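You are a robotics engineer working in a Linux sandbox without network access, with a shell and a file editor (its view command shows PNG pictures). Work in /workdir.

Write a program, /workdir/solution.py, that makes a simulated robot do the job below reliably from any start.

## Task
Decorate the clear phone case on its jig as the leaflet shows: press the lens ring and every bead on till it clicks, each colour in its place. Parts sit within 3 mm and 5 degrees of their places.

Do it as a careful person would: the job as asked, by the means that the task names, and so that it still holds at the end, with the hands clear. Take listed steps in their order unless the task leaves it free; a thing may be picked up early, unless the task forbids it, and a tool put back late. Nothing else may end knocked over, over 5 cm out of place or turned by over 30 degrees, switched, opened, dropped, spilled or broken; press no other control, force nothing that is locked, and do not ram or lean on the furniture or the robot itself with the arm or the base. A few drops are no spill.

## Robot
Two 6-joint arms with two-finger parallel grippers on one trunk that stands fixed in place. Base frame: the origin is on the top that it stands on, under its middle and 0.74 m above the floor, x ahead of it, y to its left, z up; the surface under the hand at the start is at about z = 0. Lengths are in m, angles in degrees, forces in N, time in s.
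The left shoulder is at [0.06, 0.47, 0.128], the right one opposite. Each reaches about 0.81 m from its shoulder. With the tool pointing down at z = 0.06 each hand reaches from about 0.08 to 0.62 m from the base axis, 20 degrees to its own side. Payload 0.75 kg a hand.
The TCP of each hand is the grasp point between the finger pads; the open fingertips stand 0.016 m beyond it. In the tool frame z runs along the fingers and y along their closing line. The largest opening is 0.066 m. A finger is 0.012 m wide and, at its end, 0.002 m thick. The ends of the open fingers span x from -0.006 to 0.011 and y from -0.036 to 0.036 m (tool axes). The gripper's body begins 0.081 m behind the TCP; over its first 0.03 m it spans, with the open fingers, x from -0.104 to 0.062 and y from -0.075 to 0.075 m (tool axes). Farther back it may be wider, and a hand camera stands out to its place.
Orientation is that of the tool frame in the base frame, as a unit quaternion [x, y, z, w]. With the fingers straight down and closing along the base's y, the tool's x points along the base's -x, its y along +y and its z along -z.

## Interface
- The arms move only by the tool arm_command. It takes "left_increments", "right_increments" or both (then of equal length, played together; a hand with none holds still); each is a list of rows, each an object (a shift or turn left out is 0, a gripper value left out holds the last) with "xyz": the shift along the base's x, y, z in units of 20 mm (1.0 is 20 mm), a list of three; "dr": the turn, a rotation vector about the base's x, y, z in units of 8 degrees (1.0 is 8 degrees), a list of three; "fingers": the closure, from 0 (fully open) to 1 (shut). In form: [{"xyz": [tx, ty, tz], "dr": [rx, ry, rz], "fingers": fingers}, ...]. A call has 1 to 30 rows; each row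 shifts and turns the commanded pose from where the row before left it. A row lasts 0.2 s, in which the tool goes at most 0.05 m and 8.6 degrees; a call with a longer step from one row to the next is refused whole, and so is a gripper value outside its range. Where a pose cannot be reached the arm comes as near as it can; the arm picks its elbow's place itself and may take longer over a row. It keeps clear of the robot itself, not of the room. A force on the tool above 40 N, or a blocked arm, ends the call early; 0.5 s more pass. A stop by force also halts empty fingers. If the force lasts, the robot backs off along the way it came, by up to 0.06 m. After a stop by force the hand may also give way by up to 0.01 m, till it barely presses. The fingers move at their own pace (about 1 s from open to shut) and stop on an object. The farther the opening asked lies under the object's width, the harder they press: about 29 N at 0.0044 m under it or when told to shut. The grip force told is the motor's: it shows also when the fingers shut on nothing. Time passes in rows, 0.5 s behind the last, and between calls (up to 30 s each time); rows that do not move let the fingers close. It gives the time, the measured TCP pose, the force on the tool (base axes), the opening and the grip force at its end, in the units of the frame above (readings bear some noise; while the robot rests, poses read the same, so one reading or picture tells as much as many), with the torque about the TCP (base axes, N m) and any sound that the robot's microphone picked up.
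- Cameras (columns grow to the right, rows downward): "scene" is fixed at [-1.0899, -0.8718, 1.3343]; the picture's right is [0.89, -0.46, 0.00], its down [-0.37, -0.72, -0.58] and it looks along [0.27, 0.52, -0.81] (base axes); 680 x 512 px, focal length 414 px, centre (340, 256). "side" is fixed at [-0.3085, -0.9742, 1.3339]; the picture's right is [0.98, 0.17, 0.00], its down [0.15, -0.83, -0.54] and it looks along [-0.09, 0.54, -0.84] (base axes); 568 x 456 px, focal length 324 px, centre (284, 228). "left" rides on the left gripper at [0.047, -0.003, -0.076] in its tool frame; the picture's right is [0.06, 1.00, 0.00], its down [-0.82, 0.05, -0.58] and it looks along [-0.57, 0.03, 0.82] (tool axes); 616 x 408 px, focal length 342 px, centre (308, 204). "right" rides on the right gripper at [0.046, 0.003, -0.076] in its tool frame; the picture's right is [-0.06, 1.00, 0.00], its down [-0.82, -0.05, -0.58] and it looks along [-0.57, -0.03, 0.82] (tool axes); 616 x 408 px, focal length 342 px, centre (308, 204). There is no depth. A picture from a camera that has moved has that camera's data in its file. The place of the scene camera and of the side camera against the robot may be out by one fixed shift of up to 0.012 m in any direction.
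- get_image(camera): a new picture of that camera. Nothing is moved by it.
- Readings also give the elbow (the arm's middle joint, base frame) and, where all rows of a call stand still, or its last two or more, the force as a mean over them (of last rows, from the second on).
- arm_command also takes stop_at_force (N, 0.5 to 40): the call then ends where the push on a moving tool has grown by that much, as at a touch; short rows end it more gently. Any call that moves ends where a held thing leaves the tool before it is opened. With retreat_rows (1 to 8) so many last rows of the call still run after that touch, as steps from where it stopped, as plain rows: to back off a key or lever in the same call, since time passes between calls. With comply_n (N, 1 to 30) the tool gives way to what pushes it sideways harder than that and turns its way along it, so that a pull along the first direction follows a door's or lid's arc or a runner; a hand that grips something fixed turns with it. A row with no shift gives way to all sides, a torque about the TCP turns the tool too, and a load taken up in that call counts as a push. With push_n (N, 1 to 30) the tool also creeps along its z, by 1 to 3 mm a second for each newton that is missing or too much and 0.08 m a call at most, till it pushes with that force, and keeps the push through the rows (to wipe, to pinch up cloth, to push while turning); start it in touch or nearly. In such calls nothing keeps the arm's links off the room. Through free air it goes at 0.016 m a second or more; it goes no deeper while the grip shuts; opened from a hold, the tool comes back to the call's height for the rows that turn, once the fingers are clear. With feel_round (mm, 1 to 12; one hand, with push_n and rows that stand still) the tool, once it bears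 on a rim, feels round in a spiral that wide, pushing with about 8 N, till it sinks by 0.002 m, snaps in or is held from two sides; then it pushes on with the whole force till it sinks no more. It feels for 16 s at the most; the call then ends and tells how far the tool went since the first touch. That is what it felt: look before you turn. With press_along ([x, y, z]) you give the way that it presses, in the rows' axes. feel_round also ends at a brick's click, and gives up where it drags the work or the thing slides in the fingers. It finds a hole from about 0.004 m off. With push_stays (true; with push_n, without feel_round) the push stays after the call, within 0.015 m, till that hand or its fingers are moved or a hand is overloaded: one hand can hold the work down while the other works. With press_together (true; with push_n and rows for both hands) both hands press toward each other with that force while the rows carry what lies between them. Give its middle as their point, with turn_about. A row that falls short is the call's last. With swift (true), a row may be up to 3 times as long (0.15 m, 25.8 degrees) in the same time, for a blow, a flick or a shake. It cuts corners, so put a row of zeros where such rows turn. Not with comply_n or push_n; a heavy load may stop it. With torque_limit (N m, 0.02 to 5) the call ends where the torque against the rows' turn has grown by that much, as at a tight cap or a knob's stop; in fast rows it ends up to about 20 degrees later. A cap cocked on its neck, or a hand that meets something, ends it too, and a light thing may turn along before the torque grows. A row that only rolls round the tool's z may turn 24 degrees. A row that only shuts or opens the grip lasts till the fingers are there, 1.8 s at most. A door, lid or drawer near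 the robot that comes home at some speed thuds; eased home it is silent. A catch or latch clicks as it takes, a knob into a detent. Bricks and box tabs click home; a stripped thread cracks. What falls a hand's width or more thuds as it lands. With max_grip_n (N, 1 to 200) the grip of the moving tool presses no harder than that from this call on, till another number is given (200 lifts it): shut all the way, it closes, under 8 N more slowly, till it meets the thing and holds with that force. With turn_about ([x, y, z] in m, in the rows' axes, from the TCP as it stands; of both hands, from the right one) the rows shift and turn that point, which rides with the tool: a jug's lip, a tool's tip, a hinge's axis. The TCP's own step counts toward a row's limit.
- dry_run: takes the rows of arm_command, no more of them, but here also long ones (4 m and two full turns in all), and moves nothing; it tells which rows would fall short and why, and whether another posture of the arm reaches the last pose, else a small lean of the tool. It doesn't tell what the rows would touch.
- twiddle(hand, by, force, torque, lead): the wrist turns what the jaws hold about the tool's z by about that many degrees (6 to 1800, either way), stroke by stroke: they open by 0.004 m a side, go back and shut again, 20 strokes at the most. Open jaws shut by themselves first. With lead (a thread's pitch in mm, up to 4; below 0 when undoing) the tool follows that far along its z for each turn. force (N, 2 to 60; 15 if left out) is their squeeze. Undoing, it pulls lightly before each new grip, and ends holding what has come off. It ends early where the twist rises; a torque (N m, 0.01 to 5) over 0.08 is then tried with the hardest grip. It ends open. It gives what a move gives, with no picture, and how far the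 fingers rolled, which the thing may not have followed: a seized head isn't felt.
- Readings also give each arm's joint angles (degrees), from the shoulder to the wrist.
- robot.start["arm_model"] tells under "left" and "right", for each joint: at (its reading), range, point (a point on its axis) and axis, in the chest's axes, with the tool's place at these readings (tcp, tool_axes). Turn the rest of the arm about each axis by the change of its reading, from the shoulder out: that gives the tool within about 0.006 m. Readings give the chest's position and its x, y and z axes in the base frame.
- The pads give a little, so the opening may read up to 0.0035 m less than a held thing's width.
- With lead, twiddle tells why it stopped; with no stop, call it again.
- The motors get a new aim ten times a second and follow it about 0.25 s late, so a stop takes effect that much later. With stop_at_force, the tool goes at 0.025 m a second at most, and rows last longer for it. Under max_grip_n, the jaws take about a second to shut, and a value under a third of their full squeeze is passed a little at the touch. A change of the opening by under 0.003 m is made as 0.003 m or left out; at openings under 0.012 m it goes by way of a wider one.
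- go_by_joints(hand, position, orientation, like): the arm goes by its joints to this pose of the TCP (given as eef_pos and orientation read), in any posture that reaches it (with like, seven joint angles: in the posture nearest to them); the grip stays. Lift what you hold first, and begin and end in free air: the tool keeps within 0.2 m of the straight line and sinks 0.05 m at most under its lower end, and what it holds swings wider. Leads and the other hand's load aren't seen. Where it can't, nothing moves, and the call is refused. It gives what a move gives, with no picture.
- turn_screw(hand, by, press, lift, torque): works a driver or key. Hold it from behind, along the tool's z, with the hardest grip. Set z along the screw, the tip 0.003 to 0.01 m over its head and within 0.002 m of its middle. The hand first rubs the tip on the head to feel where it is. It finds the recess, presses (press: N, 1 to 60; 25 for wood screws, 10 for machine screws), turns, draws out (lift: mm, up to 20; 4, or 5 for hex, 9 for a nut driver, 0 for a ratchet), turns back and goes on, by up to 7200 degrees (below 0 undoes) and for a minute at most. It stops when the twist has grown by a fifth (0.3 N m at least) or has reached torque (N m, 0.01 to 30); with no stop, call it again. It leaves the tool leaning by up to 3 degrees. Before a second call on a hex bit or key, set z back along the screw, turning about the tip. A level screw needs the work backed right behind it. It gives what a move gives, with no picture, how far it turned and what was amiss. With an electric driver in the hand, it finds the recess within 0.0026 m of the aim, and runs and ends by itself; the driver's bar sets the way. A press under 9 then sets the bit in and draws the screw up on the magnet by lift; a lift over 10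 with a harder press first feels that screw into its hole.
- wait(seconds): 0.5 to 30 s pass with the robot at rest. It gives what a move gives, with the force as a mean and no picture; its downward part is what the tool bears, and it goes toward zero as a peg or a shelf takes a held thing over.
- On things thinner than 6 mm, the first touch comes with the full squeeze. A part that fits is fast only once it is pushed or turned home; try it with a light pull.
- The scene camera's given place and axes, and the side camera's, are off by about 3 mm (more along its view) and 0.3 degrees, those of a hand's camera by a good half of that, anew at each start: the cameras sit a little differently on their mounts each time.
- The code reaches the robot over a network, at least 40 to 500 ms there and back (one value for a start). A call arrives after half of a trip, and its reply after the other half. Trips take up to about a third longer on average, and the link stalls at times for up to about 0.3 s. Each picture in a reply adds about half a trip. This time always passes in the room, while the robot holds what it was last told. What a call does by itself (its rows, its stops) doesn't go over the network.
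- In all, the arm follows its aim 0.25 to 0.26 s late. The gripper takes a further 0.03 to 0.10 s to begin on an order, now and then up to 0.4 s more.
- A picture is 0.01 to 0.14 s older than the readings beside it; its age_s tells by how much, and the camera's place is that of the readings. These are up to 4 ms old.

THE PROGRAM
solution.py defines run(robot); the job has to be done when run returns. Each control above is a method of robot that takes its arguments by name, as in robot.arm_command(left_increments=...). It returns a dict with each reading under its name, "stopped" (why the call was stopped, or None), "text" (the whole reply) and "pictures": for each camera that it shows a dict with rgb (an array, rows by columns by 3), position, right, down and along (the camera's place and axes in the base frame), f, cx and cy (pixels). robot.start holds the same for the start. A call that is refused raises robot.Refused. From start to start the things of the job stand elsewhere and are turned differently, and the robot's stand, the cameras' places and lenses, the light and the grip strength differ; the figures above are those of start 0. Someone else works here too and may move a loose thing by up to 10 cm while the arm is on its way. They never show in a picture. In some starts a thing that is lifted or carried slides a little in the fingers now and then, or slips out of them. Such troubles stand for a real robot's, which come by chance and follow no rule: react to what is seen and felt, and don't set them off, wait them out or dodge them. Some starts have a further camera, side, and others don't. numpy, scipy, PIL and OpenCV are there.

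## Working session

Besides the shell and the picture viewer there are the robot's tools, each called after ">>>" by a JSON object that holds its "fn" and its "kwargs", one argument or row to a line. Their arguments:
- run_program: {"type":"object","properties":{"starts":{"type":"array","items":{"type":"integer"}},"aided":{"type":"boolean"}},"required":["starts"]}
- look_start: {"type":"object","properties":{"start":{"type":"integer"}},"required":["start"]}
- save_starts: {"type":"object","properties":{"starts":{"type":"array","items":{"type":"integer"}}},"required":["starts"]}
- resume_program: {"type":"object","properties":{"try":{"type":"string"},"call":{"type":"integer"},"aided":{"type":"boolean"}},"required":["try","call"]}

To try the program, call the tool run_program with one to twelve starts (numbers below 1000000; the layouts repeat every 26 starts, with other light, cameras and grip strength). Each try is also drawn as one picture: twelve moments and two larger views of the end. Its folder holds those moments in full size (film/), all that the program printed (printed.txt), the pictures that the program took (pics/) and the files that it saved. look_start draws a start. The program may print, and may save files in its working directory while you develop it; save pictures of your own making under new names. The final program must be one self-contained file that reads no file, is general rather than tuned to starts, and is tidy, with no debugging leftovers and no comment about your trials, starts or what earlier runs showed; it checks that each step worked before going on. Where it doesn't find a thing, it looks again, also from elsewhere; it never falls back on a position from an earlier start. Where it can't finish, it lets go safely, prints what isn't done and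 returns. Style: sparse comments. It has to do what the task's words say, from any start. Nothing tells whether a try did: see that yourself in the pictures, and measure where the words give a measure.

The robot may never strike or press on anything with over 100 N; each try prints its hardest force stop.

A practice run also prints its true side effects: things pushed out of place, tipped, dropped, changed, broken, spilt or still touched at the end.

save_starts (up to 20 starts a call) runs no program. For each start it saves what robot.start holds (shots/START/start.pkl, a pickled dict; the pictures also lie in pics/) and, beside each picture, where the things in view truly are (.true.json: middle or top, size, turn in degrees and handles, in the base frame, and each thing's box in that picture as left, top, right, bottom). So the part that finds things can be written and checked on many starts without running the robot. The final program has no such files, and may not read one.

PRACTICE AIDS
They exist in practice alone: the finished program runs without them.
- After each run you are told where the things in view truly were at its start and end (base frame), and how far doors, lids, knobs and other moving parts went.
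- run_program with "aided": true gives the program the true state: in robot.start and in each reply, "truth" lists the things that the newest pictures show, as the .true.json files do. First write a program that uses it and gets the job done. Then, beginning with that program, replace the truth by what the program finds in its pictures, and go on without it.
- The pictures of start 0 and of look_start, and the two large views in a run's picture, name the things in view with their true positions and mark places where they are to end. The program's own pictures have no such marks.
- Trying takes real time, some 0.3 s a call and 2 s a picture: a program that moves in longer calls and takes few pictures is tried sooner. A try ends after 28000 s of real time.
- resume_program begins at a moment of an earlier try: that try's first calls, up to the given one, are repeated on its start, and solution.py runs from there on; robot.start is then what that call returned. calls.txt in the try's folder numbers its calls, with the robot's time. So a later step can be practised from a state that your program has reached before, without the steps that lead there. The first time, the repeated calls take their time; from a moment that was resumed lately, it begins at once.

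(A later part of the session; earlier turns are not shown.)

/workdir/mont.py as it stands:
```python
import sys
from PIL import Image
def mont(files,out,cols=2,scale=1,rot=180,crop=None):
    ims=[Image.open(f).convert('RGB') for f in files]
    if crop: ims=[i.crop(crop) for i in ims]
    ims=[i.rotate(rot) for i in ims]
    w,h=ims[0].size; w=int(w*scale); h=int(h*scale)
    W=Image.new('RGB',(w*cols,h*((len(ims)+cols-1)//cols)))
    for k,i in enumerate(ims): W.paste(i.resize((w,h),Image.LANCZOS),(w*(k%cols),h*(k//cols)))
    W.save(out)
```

View /workdir/my/a.png

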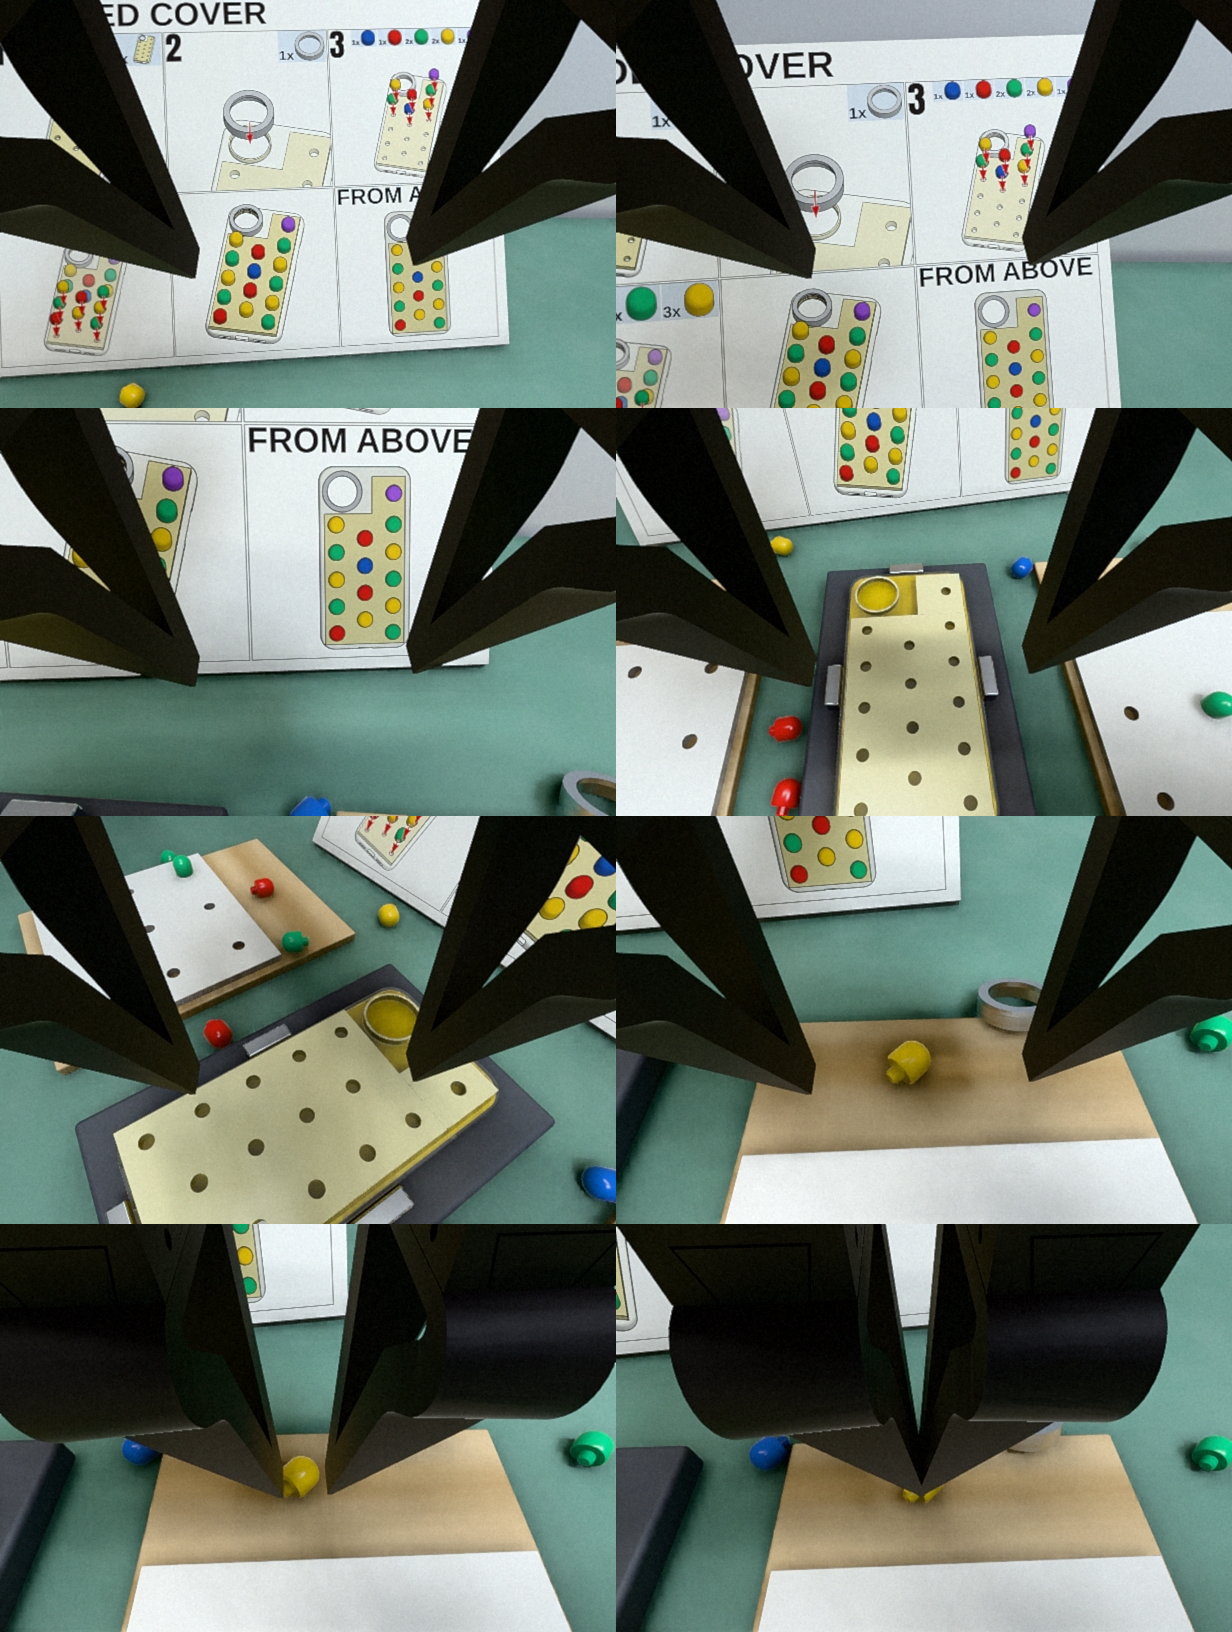

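```bash
cd /workdir
python3 - <<'EOF'
import pickle,numpy as np,cv2
L=pickle.load(open('runs/004_start1/log.pkl','rb'))
P=[r['pictures']['right'] for t,r in L if t=='pic']
def holes(rgb):
    g=cv2.GaussianBlur(rgb[...,1].astype(np.float32),(0,0),0.7)
    bg=cv2.morphologyEx(g,cv2.MORPH_CLOSE,cv2.getStructuringElement(cv2.MORPH_ELLIPSE,(35,35)))
    m=((g<0.68*bg)&(bg>110)).astype(np.uint8)
    n,lab,st,c=cv2.connectedComponentsWithStats(m)
    return [(round(c[i][0],1),round(c[i][1],1),st[i,4]) for i in range(1,n) if 30<st[i,4]<600 and st[i,4]>0.65*st[i,2]*st[i,3]]
for k in (5,6): print([(float(a),float(b),int(c)) for a,b,c in holes(P[k]['rgb'])])
def ray(p,u,v): return p['along']+p['right']*(u-p['cx'])/p['f']+p['down']*(v-p['cy'])/p['f']
for k in (5,6):
    p=P[k]
    for u,v,a in holes(p['rgb']):
        d=ray(p,u,v); x=p['position']+d*(0.036-p['position'][2])/d[2]; print(np.round(x[:2]*1000,1),end=' ')
    print()
from mont import *
mont(['runs/004_start1/pics/013_right.png'],'my/a.png',1,5,180,(195,160,310,360))
mont(['runs/004_start1/pics/058_right.png'],'my/b.png',1,8,180,(285,120,365,200))
mont(['runs/004_start1/pics/018_right.png'],'my/c.png',1,4,180,(100,100,300,270))
from PIL import Image
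W=Image.new('RGB',(1375,1320)); W.paste(Image.open('my/a.png'),(0,0)); W.paste(Image.open('my/b.png'),(575,0)); W.paste(Image.open('my/c.png'),(575,640)); W.save('my/a.png')
EOF
```

```text
[(370.7, 5.5, 147), (65.9, 14.1, 243), (260.7, 12.4, 170), (316.7, 37.2, 145), (368.9, 60.2, 136), (267.2, 66.9, 135), (542.0, 74.0, 172), (318.7, 88.0, 124), (100.0, 102.2, 165), (367.1, 107.9, 106), (272.6, 113.5, 111), (320.6, 131.9, 102), (596.8, 143.4, 121), (520.5, 146.9, 103), (365.7, 149.1, 93), (277.4, 154.4, 87), (322.1, 170.1, 79), (364.5, 185.2, 71), (281.6, 189.9, 71), (285.3, 224.4, 61), (385.2, 342.2, 200), (215.9, 342.7, 99), (359.2, 371.4, 218), (196.9, 373.7, 108), (357.7, 393.5, 226), (195.9, 394.2, 111)]
[(298.9, 34.1, 267), (416.3, 40.2, 256), (247.8, 70.3, 220), (359.5, 76.0, 215), (469.2, 81.6, 208), (202.2, 103.0, 187), (308.4, 108.1, 188), (413.1, 113.1, 177), (156.9, 135.1, 170), (262.3, 137.1, 157), (362.3, 141.6, 153), (316.2, 167.5, 131), (274.1, 191.1, 118), (442.1, 250.5, 103), (376.8, 277.9, 91), (465.7, 295.0, 56), (3.0, 322.0, 114), (406.0, 317.0, 57), (351.9, 333.0, 478), (36.2, 336.5, 515), (11.0, 355.8, 332)]
[268.   55.8] [261.2 -79.5] [267.    6.7] [278.9  31.1] [290.8  55.5] [290.    6.5] [303.7 140.9] [301.8  30.7] [300.2 -79.8] [313.7  55. ] [312.8   6.2] [324.7  30.4] [343.3 181.8] [342. 140.] [336.5  54.6] [335.7   5.9] [347.3  30. ] [359.1  54.2] [358.2   5.6] [383.    5.1] [505.6  72.8] [493.4 -62.9] [543.7  52. ] [533.3 -88.1] [578.2  50.8] [564.4 -96.8] 
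[310.9   9.2] [277.   34.1] [333.7   8.7] [299.9  33.7] [265.8  58.9] [356.3   8.4] [322.7  33.2] [288.8  58.3] [381.    7.9] [345.5  32.8] [311.7  57.8] [334.5  57.3] [357.2  56.7] [306.2 135.2] [343.8 134. ] [307.4 175.8] [547.8  40. ] [344.4 174.3] [379.5 169.3] [544.6  59.5] [576.9  62.4] 
```

View /workdir/my/a.png

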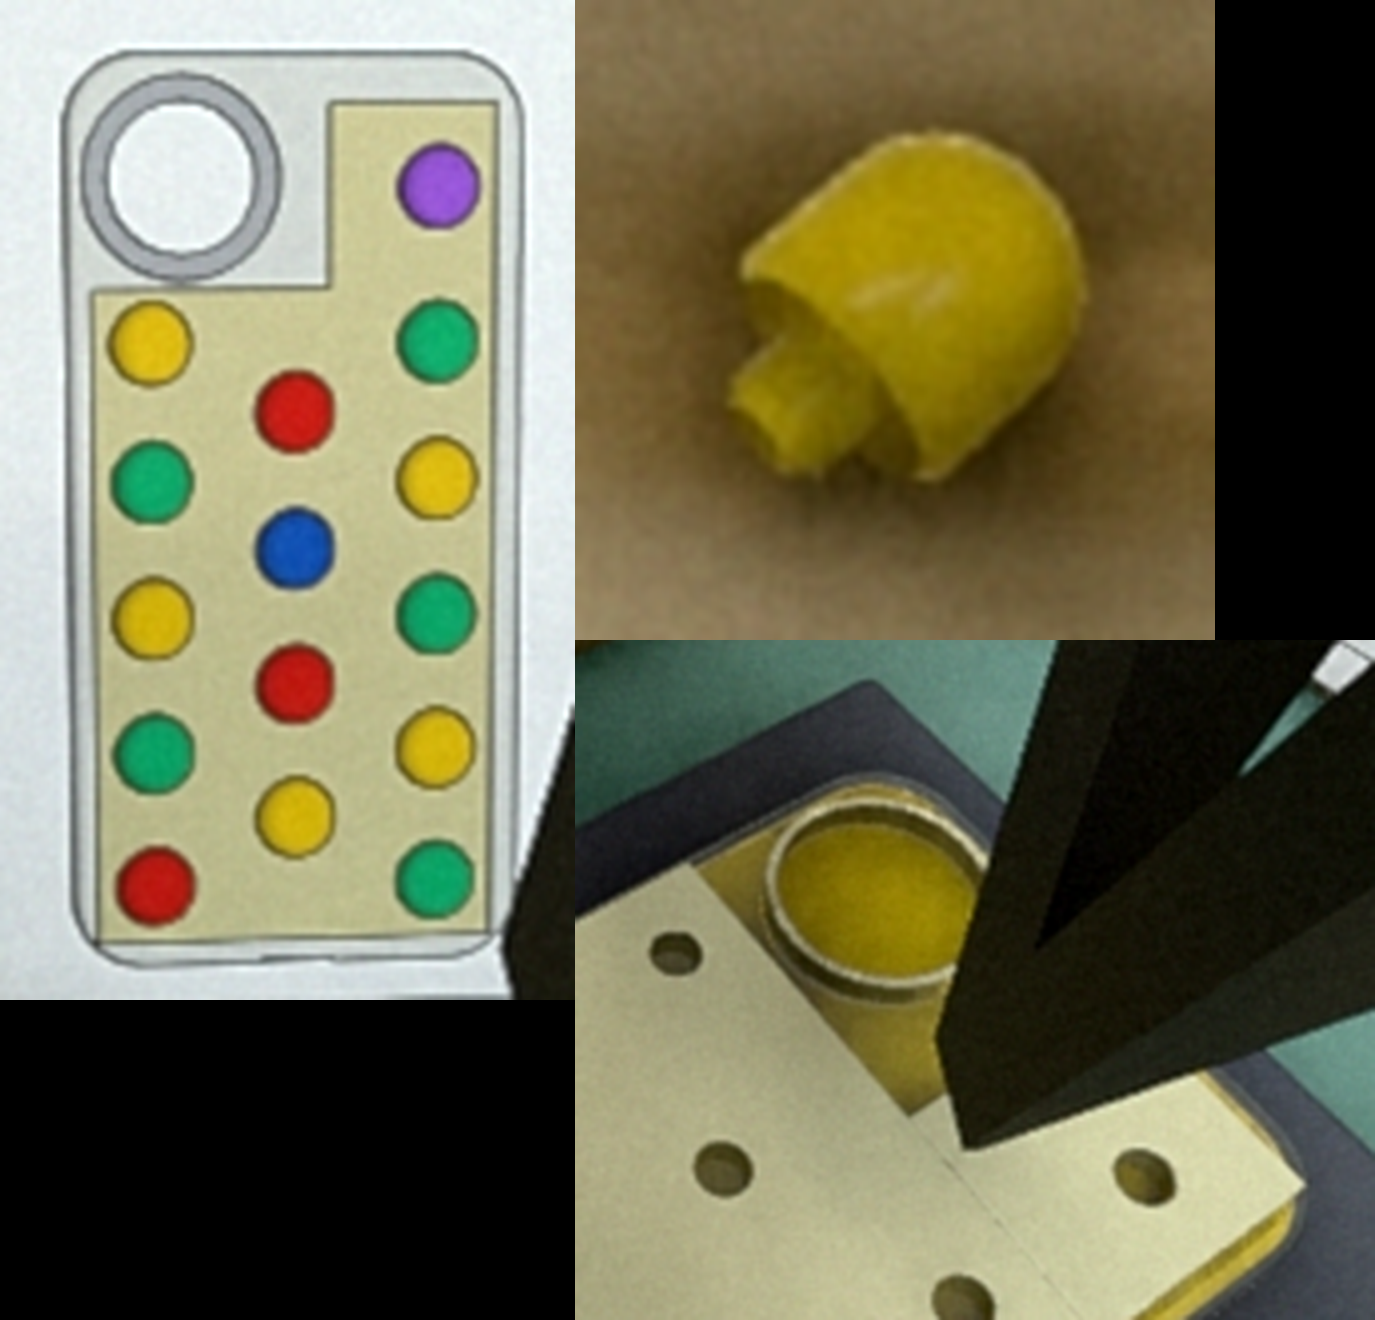

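```bash
cd /workdir; mkdir -p src; cat > src/kin.py <<'EOF'
import numpy as np
import cv2
from scipy.optimize import least_squares
from scipy.spatial.transform import Rotation

DEG = np.pi / 180
UP = np.array([0.0, 0.0, 1.0])
UPPER, FORE, HAND = np.array([0.05955, 0.0, 0.3]), 0.3, 0.19974
FLANGE = np.array([[0.0, 0, 1], [0, 1, 0], [-1, 0, 0]])


def rx(a):
    c, s = np.cos(a), np.sin(a)
    return np.array([[1, 0, 0], [0, c, -s], [0, s, c]])


def ry(a):
    c, s = np.cos(a), np.sin(a)
    return np.array([[c, 0, s], [0, 1, 0], [-s, 0, c]])


def rz(a):
    c, s = np.cos(a), np.sin(a)
    return np.array([[c, -s, 0], [s, c, 0], [0, 0, 1]])


def rotvec(R):
    return Rotation.from_matrix(R).as_rotvec()


def rotmat(w):
    return cv2.Rodrigues(np.asarray(w, float))[0]


def unit(v):
    return np.asarray(v, float) / np.linalg.norm(v)


def wrap(a):
    return (a + np.pi) % (2 * np.pi) - np.pi


def attitude(heading, tilt):
    """Tool axes with the camera facing `heading`; a positive tilt swings the fingers that way."""
    return rz(heading) @ ry(-tilt) @ np.diag([-1.0, 1, -1])


def forward(shoulder, q):
    A = rz(q[0]) @ ry(q[1])
    B = A @ ry(q[2] - np.pi / 2)
    R = B @ rx(q[3]) @ ry(q[4]) @ rx(q[5]) @ FLANGE
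    return shoulder + A @ UPPER + FORE * B[:, 0] + HAND * R[:, 2], R


def inverse(shoulder, p, R):
    w = p - HAND * R[:, 2] - shoulder
    r, upper = np.hypot(w[0], w[1]), np.linalg.norm(UPPER)
    c = (w @ w - upper ** 2 - FORE ** 2) / (2 * upper * FORE)
    if abs(c) > 1:
        return None
    bend, crook = np.arccos(c), np.arctan2(UPPER[0], UPPER[2])
    q0 = np.arctan2(w[1], w[0])
    q1 = np.arctan2(r, w[2]) - np.arctan2(FORE * np.sin(bend), upper + FORE * c) - crook
    q2 = bend + crook
    W = (rz(q0) @ ry(q1 + q2 - np.pi / 2)).T @ R @ FLANGE.T
    return np.array([q0, q1, q2, np.arctan2(W[1, 0], -W[2, 0]), np.arccos(np.clip(W[0, 0], -1, 1)),
                     np.arctan2(W[0, 1], W[0, 2])])


def jacobian(shoulder, q):
    A = rz(q[0]) @ ry(q[1])
    B = A @ ry(q[2] - np.pi / 2)
    p, R = forward(shoulder, q)
    elbow = shoulder + A @ UPPER
    wrist = elbow + FORE * B[:, 0]
    axes = np.array([UP, A[:, 1], A[:, 1], B[:, 0], (B @ rx(q[3]))[:, 1], R[:, 2]])
    pivots = np.array([shoulder, shoulder, elbow, wrist, wrist, wrist])
    return np.vstack([np.cross(axes, p - pivots).T, axes.T])
EOF
cat > src/exp1.py <<'EOF'

import pickle
LOG=[]
class A:
    def __init__(s,robot,h):
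        s.robot,s.h=robot,h
        s.sh=np.array(robot.start['arm_model'][h]['point'][1])+[0,0,0.128]
        s.read(robot.start); s.cp,s.cR=s.p.copy(),s.R.copy()
    def read(s,r):
        s.r=r; s.p=np.array(r[s.h+'_eef_pos']); s.R=Rotation.from_quat(r[s.h+'_orientation']).as_matrix()
    def goq(s,q,f=None,tail=2):
        q0=inverse(s.sh,s.cp,s.cR)
        n=1
        while True:
            P=[forward(s.sh,q0+(q-q0)*k/n) for k in range(n+1)]
            if all(np.linalg.norm(a[0]-b[0])<0.03 and np.linalg.norm(rotvec(b[1]@a[1].T))<8*DEG for a,b in zip(P,P[1:])): break
            n+=1
        rows=[{'xyz':list((b[0]-a[0])/0.02),'dr':list(rotvec(b[1]@a[1].T)/(8*DEG))} for a,b in zip(P,P[1:])]+[{'xyz':[0,0,0]}]*tail
        if f is not None: rows[0]['fingers']=f
        for i in range(0,len(rows),30):
            r=s.robot.arm_command(**{s.h+'_increments':rows[i:i+30]})
            ex=[l for l in r['text'].split('\n') if not l.startswith(('left_','right_','chest','clock','right joints','left joints'))]
            if ex or r['stopped']: print(ex,r['stopped'])
        s.read(r); s.cp,s.cR=P[-1]
        LOG.append(dict(h=s.h,cp=s.cp,cR=s.cR,r=r,n=n))
    def pic(s):
        LOG[-1]['pic']=s.robot.get_image(camera=s.h)['pictures'][s.h]
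def run(robot):
    rng=np.random.default_rng(1)
    case=np.array([t for t in robot.start['truth'] if t['name']=='bead phone case'][0]['centre']) if isinstance(robot.start['truth'],list) else np.array([t for t in robot.start['truth']['things'] if t['name']=='bead phone case'][0]['centre'])
    arms={h:A(robot,h) for h in ('left','right')}
    park=lambda a:a.goq(inverse(a.sh,np.array([0.3,a.sh[1]*0.9,0.28]),attitude(0,0)))
    for a in arms.values(): park(a)
    for h,a in arms.items():
        k=0
        while k<45:
            R=rotmat(np.r_[rng.uniform(-45,45,2),0]*DEG)@attitude(rng.uniform(-np.pi,np.pi),0)
            along=R@[-0.57,0,0.82]
            aim=rotmat(R[:,1]*20*DEG)@along
            if aim[2]>-0.6: continue
            p=case+np.r_[rng.uniform(-.02,.02,2),0]-aim*rng.uniform(0.17,0.26)-R@[0.047,0,-0.076]
            q=inverse(a.sh,p,R)
            body=np.array([p+R@[x,y,z] for x in(-.105,.065) for y in(-.075,.075) for z in (-.08,-.14)])
            if q is None or p[2]<0.09 or body[:,2].min()<0.09 or (body[:,0]-0.6*body[:,2]).max()>0.42 or q[2]<25*DEG or not 20*DEG<q[4]<120*DEG or abs(q[5])>165*DEG or abs(q[3])>100*DEG or q[1]>66*DEG: continue
            q0=inverse(a.sh,a.cp,a.cR)
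            path=[forward(a.sh,q0+(q-q0)*t) for t in np.linspace(0,1,12)]
            if min(x[0][2] for x in path)<0.075 or max(x[0][0]-0.6*x[0][2] for x in path)>0.4: continue
            a.goq(q); a.pic(); k+=1
            if k%15==0:
                d=np.ones(6)*0.3*DEG
                for s in [1]*8+[-1]*16+[1]*12:
                    q=q+s*d*[1,1,-1,1,1,1]; a.goq(q); a.pic()
        park(a)
    pickle.dump((LOG,case,robot.start),open('log.pkl','wb'))
EOF
cat src/kin.py src/exp1.py > solution.py; python3 -c "
import sys; sys.path.insert(0,'src')
from kin import *
import pickle
L=pickle.load(open('runs/004_start1/log.pkl','rb'))
print(type(L[0][1].get('truth')))
for t,r in L[:12]:
  if t=='move':
    print(np.round(inverse(np.array([.06,-.47,.128]),np.array(r['right_eef_pos']),Rotation.from_quat(r['right_orientation']).as_matrix())/DEG,2),r['right_joint angles'])
"
```

```text
<class 'list'>
[5.207e+01 1.820e+01 6.353e+01 1.000e-02 9.900e+01 5.207e+01] [52.0, 18.2, 0.0, 63.5, 0.1, 99.0, 52.0]
[ 61.05  37.09  43.54 -20.26  85.29  54.81] [61.0, 37.1, 0.0, 43.4, -20.2, 85.4, 54.8]
[ 52.17  36.27  44.53 -18.35  83.29  46.61] [52.2, 36.4, 0.0, 44.3, -18.4, 83.5, 46.5]
[ 53.93  49.27  15.24 -18.85  97.28  43.68] [53.9, 49.9, 0.0, 13.9, -18.8, 97.9, 43.4]
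[ 54.16  50.29  13.52 -19.06  97.81  43.29] [54.1, 50.7, 0.0, 12.6, -19.0, 98.3, 43.1]
[ 52.56  35.48  65.84 -15.59  67.45  51.81] [52.5, 35.5, 0.0, 65.8, -15.5, 67.5, 51.6]
[62.59 44.27 40.    3.29 96.11 63.62] [62.6, 44.2, 0.0, 40.1, 3.3, 96.1, 63.6]
```

>>> {"fn": "run_program", "kwargs": {
  "starts": [3,5],
  "aided": true
}}

```text
start 3: the program ran to its end; ended at 738 s after 626 calls; force stops 0; side effects: none; picture: runs/005_start3/film.png
truly, at the start (base frame, m): lens ring middle [0.417, -0.204, 0.013], turned -97.0 degrees; purple bead middle [0.432, -0.276, 0.015], turned -169.0 degrees; green bead middle [0.422, -0.316, 0.007], turned -10.0 degrees; blue bead middle [0.431, -0.143, 0.015], turned -168.0 degrees; red bead middle [0.388, 0.059, 0.007], turned 100.0 degrees; green bead middle [0.427, 0.164, 0.015], turned -109.0 degrees; yellow bead middle [0.362, -0.099, 0.007], turned 58.0 degrees; yellow bead middle [0.407, 0.116, 0.015], turned 55.0 degrees; red bead middle [0.421, 0.223, 0.015], turned -83.0 degrees; left bead board middle [0.328, 0.155, 0.007], turned -90.0 degrees; right bead board middle [0.346, -0.195, 0.007], turned -97.0 degrees; bead phone case middle [0.328, -0.02, 0.029], turned -90.0 degrees; case jig middle [0.328, -0.02, 0.015], turned -90.0 degrees; bead case leaflet middle [0.579, 0.009, 0.133], turned -87.0 degrees
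truly, at the end (base frame, m): lens ring middle [0.417, -0.204, 0.013], turned -97.0 degrees; purple bead middle [0.432, -0.276, 0.015], turned -169.0 degrees; green bead middle [0.422, -0.316, 0.007], turned -10.0 degrees; blue bead middle [0.431, -0.143, 0.015], turned -168.0 degrees; green bead middle [0.305, 0.155, 0.019], turned -90.0 degrees; red bead middle [0.388, 0.059, 0.007], turned 100.0 degrees; green bead middle [0.427, 0.164, 0.015], turned -109.0 degrees; yellow bead middle [0.362, -0.099, 0.007], turned 58.0 degrees; yellow bead middle [0.407, 0.116, 0.015], turned 55.0 degrees; red bead middle [0.421, 0.223, 0.015], turned -83.0 degrees; denim shorts middle [0.297, 0.564, 0.033], its own corners (two of the hem, then the upper outer ends) [[0.287, 0.518, 0.001], [0.417, 0.527, 0.001], [0.415, 0.632, 0.006], [0.267, 0.657, 0.002]], the middle of its top edge [0.373, 0.584, 0.001], 18% lying open; yellow backdrop cloth middle [0.332, -0.658, 0.027], its own corners [[0.269, -0.553, 0.001], [0.334, -0.614, 0.001], [0.393, -0.711, 0.029], [0.371, -0.604, 0.017]], 18% lying open; right bead board middle [0.346, -0.195, 0.007], turned -97.0 degrees; left bead board middle [0.328, 0.155, 0.007], turned -90.0 degrees

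start 5: the program ran to its end; ended at 853 s after 622 calls; force stops 0; side effects: none; picture: runs/005_start5/film.png
truly, at the start (base frame, m): lens ring middle [0.4, -0.145, 0.013], turned -90.0 degrees; green bead middle [0.398, -0.191, 0.015], turned 25.0 degrees; green bead middle [0.274, -0.045, 0.007], turned -121.0 degrees; green bead middle [0.433, 0.123, 0.007], turned -87.0 degrees; red bead middle [0.406, 0.102, 0.007], turned 25.0 degrees; green bead middle [0.366, 0.289, 0.007], turned 3.0 degrees; yellow bead middle [0.376, -0.097, 0.016], turned 85.0 degrees; yellow bead middle [0.413, 0.158, 0.015], turned -41.0 degrees; red bead middle [0.424, 0.195, 0.015], turned 125.0 degrees; green bead middle [0.388, 0.222, 0.015], turned -148.0 degrees; right bead board middle [0.328, -0.145, 0.007], turned -90.0 degrees; bead phone case middle [0.328, 0.03, 0.029], turned -90.0 degrees; case jig middle [0.328, 0.03, 0.015], turned -90.0 degrees; left bead board middle [0.34, 0.198, 0.007], turned -85.0 degrees; bead case leaflet middle [0.564, 0.102, 0.133], turned -91.0 degrees
truly, at the end (base frame, m): lens ring middle [0.4, -0.145, 0.013], turned -90.0 degrees; purple bead middle [0.218, -0.065, 0.007], turned 92.0 degrees; yellow bead middle [0.23, -0.112, 0.015], turned -149.0 degrees; green bead middle [0.398, -0.191, 0.015], turned 25.0 degrees; green bead middle [0.274, -0.045, 0.007], turned -121.0 degrees; yellow bead middle [0.376, -0.097, 0.016], turned 85.0 degrees; yellow backdrop cloth middle [0.332, -0.608, 0.027], its own corners [[0.269, -0.503, 0.001], [0.334, -0.564, 0.001], [0.393, -0.661, 0.029], [0.371, -0.554, 0.017]], 18% lying open; denim shorts middle [0.297, 0.614, 0.033], its own corners (two of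 the hem, then the upper outer ends) [[0.287, 0.568, 0.001], [0.417, 0.577, 0.001], [0.415, 0.682, 0.006], [0.267, 0.707, 0.002]], the middle of its top edge [0.373, 0.634, 0.001], 18% lying open; left bead board middle [0.34, 0.198, 0.007], turned -85.0 degrees; right bead board middle [0.328, -0.145, 0.007], turned -90.0 degrees; cloth tray middle [0.138, -0.42, -0.125], turned -90.0 degrees
```

```bash
cd /workdir; cat > an1.py <<'EOF'
import sys; sys.path.insert(0,'src')
from kin import *
import pickle
import matplotlib; matplotlib.use('Agg'); import matplotlib.pyplot as plt
EOF
python3 an1.py; python3 - <<'EOF'
import sys; sys.path.insert(0,'/workdir/src')
from kin import *
import kin
import pickle
np.set_printoptions(suppress=True,linewidth=200,precision=2)
for run in ('005_start3','005_start5'):
    L,case,st=pickle.load(open(f'/workdir/runs/{run}/log.pkl','rb'))
    for h in ('left','right'):
        sh=np.array(st['arm_model'][h]['point'][1])+[0,0,.128]
        E=[l for l in L if l['h']==h]
        sg=np.array([-1,1,1,-1,1,-1]) if h=='left' else 1
        Q=np.array([np.delete(l['r'][h+'_joint angles'],2)*sg*DEG for l in E])
        P=np.array([l['r'][h+'_eef_pos'] for l in E])
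        def res(x):
            kin.UPPER=np.array([x[0],0,x[1]]); kin.FORE=x[2]; kin.HAND=x[3]
            return (np.array([kin.forward(sh+x[4:7],q)[0] for q in Q])-P).ravel()
        s=least_squares(res,[.05955,.3,.3,.19974,0,0,0]); print(sh,s.x*1000,s.fun.std()*1000)
        res(np.array([.05955,.3,.3,.19974,0,0,0]))
        QC=np.array([inverse(sh,l['cp'],l['cR']) for l in E])
        T=np.array([jacobian(sh,q).T@np.r_[l['r'][h+'_wrist_force'],l['r'][h+'_ft_torque']] for q,l in zip(Q,E)])
        D=(QC-Q)/DEG
        if h=='left' and run.endswith('3'):
            for i in list(range(1,56)): print(i,(QC[i]-QC[i-1])/DEG,D[i],T[i])
        print([ (np.round(np.polyfit(D[:,j],T[:,j],1),3),np.corrcoef(D[:,j],T[:,j])[0,1].round(3)) for j in range(6)])
EOF
```

```text
[0.06 0.47 0.13] [ 59.59 299.88 299.85 199.55   0.15  -0.16  -0.06] 0.285175200067746
1 [ -72.12   53.25  -38.79   34.74  -16.1  -120.11] [ 0.1   0.09  0.14 -0.56 -1.17 -0.59] [ 1.41  1.17  2.59 -0.34  1.89  0.02]
2 [ 39.17 -29.32  49.41 -80.1  -38.42 129.08] [-0.04 -0.33 -0.35  0.14 -0.49  0.4 ] [ 0.49  0.3  -1.8  -0.28 -1.02  0.03]
3 [-13.62   8.93 -12.28  34.87  -7.87  17.01] [-0.46  0.9  -0.53  1.61 -1.46 -1.39] [ 0.29  0.08  1.78  0.15  1.17 -0.02]
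4 [ 16.56   8.94 -10.81 -29.52  23.68   4.2 ] [-0.3   0.94 -1.04  0.59 -0.28 -0.19] [-0.72  0.38  2.15  0.44  1.23  0.02]
5 [-40.67  34.75 -61.81  77.38  46.98 -47.83] [ 0.04  1.2  -1.55  0.66  0.7  -0.82] [ 1.94  1.52  2.49 -0.13  2.63 -0.  ]
6 [ 15.91 -42.51  60.   -27.56 -49.96 -68.36] [ 0.74 -1.41  0.15 -1.29 -0.66  0.83] [-0.81  0.05 -2.72 -0.03 -1.88  0.04]
7 [ -8.31  14.94 -15.    15.87  15.13 149.03] [-0.47  0.03  0.85  1.68 -1.83 -1.54] [ 0.8   0.93  2.56 -0.27  1.57 -0.01]
8 [ 20.67 -22.78  27.56 -37.4  -25.89  -3.1 ] [-0.4  -1.75  1.31  1.28 -2.22 -1.34] [ 0.47 -0.23 -2.16  0.02 -1.21  0.05]
9 [ -3.08  23.27 -33.04   5.4   29.06  69.58] [-0.08 -0.58  1.58 -0.02 -2.86  0.24] [ 0.04  1.1   2.65  0.12  1.66 -0.  ]
10 [ -12.88    1.99   -7.06   15.51    5.25 -180.33] [ 0.04  0.51 -0.69 -0.11  0.19 -0.39] [ 0.45  0.94  2.75 -0.12  1.95  0.  ]
11 [ 27.08   7.07  -3.57 -40.43  11.14 109.3 ] [-0.17 -0.13  0.44  0.85 -1.37  0.72] [-1.05  0.53  2.48  0.4   2.11 -0.  ]
12 [-36.69   0.87   3.33  62.83  -8.82  66.87] [-0.26 -1.26  3.57  0.78 -3.79 -1.51] [-0.23 -0.8  -0.88  0.1  -0.31  0.  ]
13 [ 22.03 -27.22  45.67 -47.55 -54.93 -13.42] [-0.23 -1.68  1.64 -0.17 -3.62 -0.33] [ 0.3  -0.01 -2.17 -0.04 -1.12  0.03]
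14 [   0.71   10.08  -17.38    5.5    17.1  -138.35] [-0.11  1.3  -1.75  0.43  0.88 -0.68] [-0.19  0.43  1.91  0.17  1.06  0.1 ]
15 [  1.37  -5.97  12.51  -8.43 -13.27  53.47] [-0.05 -1.27  0.07  1.4  -1.19 -1.21] [ 0.35  0.56 -1.41 -0.08 -0.88 -0.03]
16 [ 0.3  0.3 -0.3  0.3  0.3  0.3] [-0.25 -0.97 -0.23  2.   -0.79 -1.71] [-0.19  0.11 -1.56 -0.16 -0.79  0.01]
17 [ 0.3  0.3 -0.3  0.3  0.3  0.3] [-0.15 -0.67 -0.53  1.6  -0.59 -1.31] [ 0.04  0.86  0.11  0.04 -0.3   0.  ]
18 [ 0.3  0.3 -0.3  0.3  0.3  0.3] [-0.05 -0.37 -0.83  1.3  -0.19 -1.11] [-0.03  1.12  1.06  0.05  0.25 -0.03]
19 [ 0.3  0.3 -0.3  0.3  0.3  0.3] [-0.25 -0.07 -0.63  1.7  -1.09 -1.71] [-0.75  1.05  1.89 -0.    0.84 -0.02]
20 [ 0.3  0.3 -0.3  0.3  0.3  0.3] [-0.45  0.23 -0.63  1.5  -0.89 -1.71] [-0.56  0.72  2.01  0.07  0.97  0.01]
21 [ 0.3  0.3 -0.3  0.3  0.3  0.3] [-0.35  0.53 -0.93  2.2  -0.59 -1.91] [-0.54  0.59  1.89  0.09  0.92  0.04]
22 [ 0.3  0.3 -0.3  0.3  0.3  0.3] [-0.15  0.83 -0.83  1.8  -0.59 -1.41] [-0.65  0.53  2.3   0.05  1.19  0.01]
23 [ 0.3  0.3 -0.3  0.3  0.3  0.3] [-0.15  1.03 -1.03  1.7  -0.29 -1.21] [-0.69  0.24  2.18 -0.02  1.23 -0.05]
24 [-0.3 -0.3  0.3 -0.3 -0.3 -0.3] [-0.45  0.73 -0.73  1.8  -0.79 -1.71] [-0.32  0.45  2.05  0.16  1.02  0.05]
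25 [-0.3 -0.3  0.3 -0.3 -0.3 -0.3] [-0.55  0.43 -0.33  1.4  -1.09 -1.61] [ 0.23  0.84  2.29  0.2   1.   -0.04]
26 [-0.3 -0.3  0.3 -0.3 -0.3 -0.3] [-0.65  0.13 -0.03  1.8  -1.39 -2.01] [ 0.35 -0.18 -0.28  0.08 -0.01  0.04]
27 [-0.3 -0.3  0.3 -0.3 -0.3 -0.3] [-0.45 -0.17  0.27  1.3  -1.59 -1.21] [ 0.36 -0.37 -1.13 -0.08 -0.47 -0.04]
28 [-0.3 -0.3  0.3 -0.3 -0.3 -0.3] [-0.55 -0.47  0.47  1.5  -1.49 -1.61] [ 0.2  -1.07 -2.34 -0.1  -0.99  0.06]
29 [-0.3 -0.3  0.3 -0.3 -0.3 -0.3] [-0.65 -0.77  0.27  1.7  -1.49 -1.91] [ 0.56 -0.2  -1.69  0.06 -0.86  0.07]
30 [-0.3 -0.3  0.3 -0.3 -0.3 -0.3] [-0.55 -1.17  0.07  1.4  -1.09 -1.51] [ 0.66  0.75 -1.64  0.03 -1.06  0.03]
31 [-0.3 -0.3  0.3 -0.3 -0.3 -0.3] [-0.65 -1.47  0.37  1.4  -1.39 -1.81] [ 0.3   0.55 -1.56 -0.01 -0.98  0.04]
32 [-0.3 -0.3  0.3 -0.3 -0.3 -0.3] [-0.55 -1.27  0.17  1.8  -1.09 -1.71] [ 0.31  0.37 -1.68 -0.05 -0.96  0.03]
33 [-0.3 -0.3  0.3 -0.3 -0.3 -0.3] [-0.45 -1.27  0.27  1.7  -1.29 -1.61] [ 0.58  0.67 -1.36  0.07 -0.94  0.04]
34 [-0.3 -0.3  0.3 -0.3 -0.3 -0.3] [-0.55 -1.27  0.07  1.9  -0.89 -2.11] [ 0.39 -0.02 -2.43 -0.08 -1.29  0.04]
35 [-0.3 -0.3  0.3 -0.3 -0.3 -0.3] [-0.45 -1.27  0.27  1.5  -1.29 -1.31] [ 0.47  0.37 -1.94 -0.09 -1.11  0.  ]
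36 [-0.3 -0.3  0.3 -0.3 -0.3 -0.3] [-0.55 -1.27  0.17  1.5  -0.99 -1.51] [-0.21  0.8  -0.69 -0.05 -0.6   0.01]
37 [-0.3 -0.3  0.3 -0.3 -0.3 -0.3] [-0.45 -1.37  0.47  1.4  -1.29 -1.51] [ 0.11  0.16 -1.97 -0.13 -1.08 -0.01]
38 [-0.3 -0.3  0.3 -0.3 -0.3 -0.3] [-0.55 -1.37  0.57  1.2  -1.59 -1.51] [ 0.56  0.66 -1.57 -0.03 -0.99 -0.01]
39 [-0.3 -0.3  0.3 -0.3 -0.3 -0.3] [-0.45 -1.27  0.27  1.3  -1.19 -1.71] [ 0.52  0.09 -2.31 -0.07 -1.23  0.05]
40 [ 0.3  0.3 -0.3  0.3  0.3  0.3] [-0.35 -0.97 -0.03  2.1  -0.89 -2.01] [ 0.11  0.36 -1.21 -0.   -0.68  0.07]
41 [ 0.3  0.3 -0.3  0.3  0.3  0.3] [-0.35 -0.67 -0.33  2.5  -0.79 -2.01] [ 0.01  1.44  1.04  0.03  0.14 -0.07]
42 [ 0.3  0.3 -0.3  0.3  0.3  0.3] [-0.25 -0.37 -0.53  1.8  -0.59 -1.41] [ 0.16  1.05  1.7   0.15  0.55 -0.03]
43 [ 0.3  0.3 -0.3  0.3  0.3  0.3] [-0.25 -0.07 -0.43  1.7  -0.89 -1.81] [-0.36  0.82  2.05  0.1   0.89 -0.02]
44 [ 0.3  0.3 -0.3  0.3  0.3  0.3] [-0.35  0.23 -0.63  2.1  -0.69 -2.11] [-0.56  0.44  1.31  0.04  0.6   0.02]
45 [ 0.3  0.3 -0.3  0.3  0.3  0.3] [-0.15  0.53 -0.43  1.4  -0.89 -1.41] [-1.12  1.    2.86 -0.03  1.39 -0.02]
46 [ 0.3  0.3 -0.3  0.3  0.3  0.3] [-0.35  0.73 -0.73  2.   -0.69 -1.81] [-0.58  0.44  2.36  0.14  1.19  0.03]
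47 [ 0.3  0.3 -0.3  0.3  0.3  0.3] [-0.15  0.83 -0.73  1.7  -0.39 -1.61] [-0.18  0.36  2.17  0.08  1.05 -0.05]
48 [ 0.3  0.3 -0.3  0.3  0.3  0.3] [-0.35  0.83 -0.53  2.   -0.69 -1.71] [-0.14 -0.09  1.44  0.14  0.8   0.03]
49 [ 0.3  0.3 -0.3  0.3  0.3  0.3] [-0.25  0.83 -0.63  1.6  -0.79 -1.41] [-0.38 -0.15  1.81  0.07  0.99  0.  ]
50 [ 0.3  0.3 -0.3  0.3  0.3  0.3] [-0.15  0.73 -0.53  1.4  -0.89 -1.21] [-0.56  0.18  1.49  0.06  0.89  0.04]
51 [ 0.3  0.3 -0.3  0.3  0.3  0.3] [-0.25  0.83 -0.83  2.   -0.59 -1.61] [-0.6   0.56  1.56  0.02  0.79  0.01]
52 [  0.61   7.48 -27.08   1.3   37.36 -87.46] [ 0.17  0.91 -0.92 -0.6   0.37  0.53] [-0.71  1.09  2.73  0.02  1.63 -0.01]
53 [ -0.92 -15.77  38.73 -17.22 -45.38  20.33] [ 0.15 -0.87  0.02 -2.22 -0.21  2.45] [ 0.56  0.08 -2.03 -0.09 -0.97  0.01]
54 [ -27.87   16.64  -20.84   80.42   29.65 -106.52] [ 0.29  0.57 -0.72 -0.6  -0.76  0.13] [ 0.8  -0.28  1.44 -0.31  1.03 -0.03]
55 [ 30.32   2.95 -27.96 -65.17  23.26  -3.35] [ 0.6  -0.38  1.42 -1.67 -1.8   0.98] [-0.96  0.95  2.62  0.06  1.83  0.05]
[(array([-0.23,  0.04]), np.float64(-0.15)), (array([0.07, 0.31]), np.float64(0.129)), (array([-0.18,  0.12]), np.float64(-0.149)), (array([-0.02,  0.01]), np.float64(-0.134)), (array([-0.  ,  0.01]), np.float64(-0.002)), (array([0., 0.]), np.float64(0.097))]
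[ 0.06 -0.47  0.13] [ 59.34 300.12 299.75 199.63   0.24   0.31  -0.33] 0.2681069498590659
[(array([ 0.06, -0.01]), np.float64(0.044)), (array([0.07, 0.33]), np.float64(0.143)), (array([-0.72,  0.35]), np.float64(-0.405)), (array([-0.01, -0.03]), np.float64(-0.052)), (array([0.2 , 0.25]), np.float64(0.229)), (array([ 0., -0.]), np.float64(0.032))]
[0.06 0.47 0.13] [ 59.64 300.02 299.94 199.63   0.    -0.01  -0.09] 0.2636367132395506
[(array([0.56, 0.11]), np.float64(0.178)), (array([0.16, 0.42]), np.float64(0.234)), (array([-0.29,  0.13]), np.float64(-0.236)), (array([-0.07,  0.04]), np.float64(-0.187)), (array([0.19, 0.15]), np.float64(0.144)), (array([0.01, 0.  ]), np.float64(0.156))]
[ 0.06 -0.47  0.13] [ 59.57 299.8  300.03 199.64  -0.03   0.07   0.11] 0.2652731092650585
[(array([0.09, 0.04]), np.float64(0.048)), (array([0.03, 0.38]), np.float64(0.081)), (array([-0.07,  0.3 ]), np.float64(-0.129)), (array([-0.02, -0.02]), np.float64(-0.101)), (array([0.07, 0.16]), np.float64(0.106)), (array([ 0., -0.]), np.float64(0.021))]Traceback (most recent call last):
  File "/workdir/an1.py", line 4, in <module>
    import matplotlib; matplotlib.use('Agg'); import matplotlib.pyplot as plt
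    ^^^^^^^^^^^^^^^^^
ModuleNotFoundError: No module named 'matplotlib'
```

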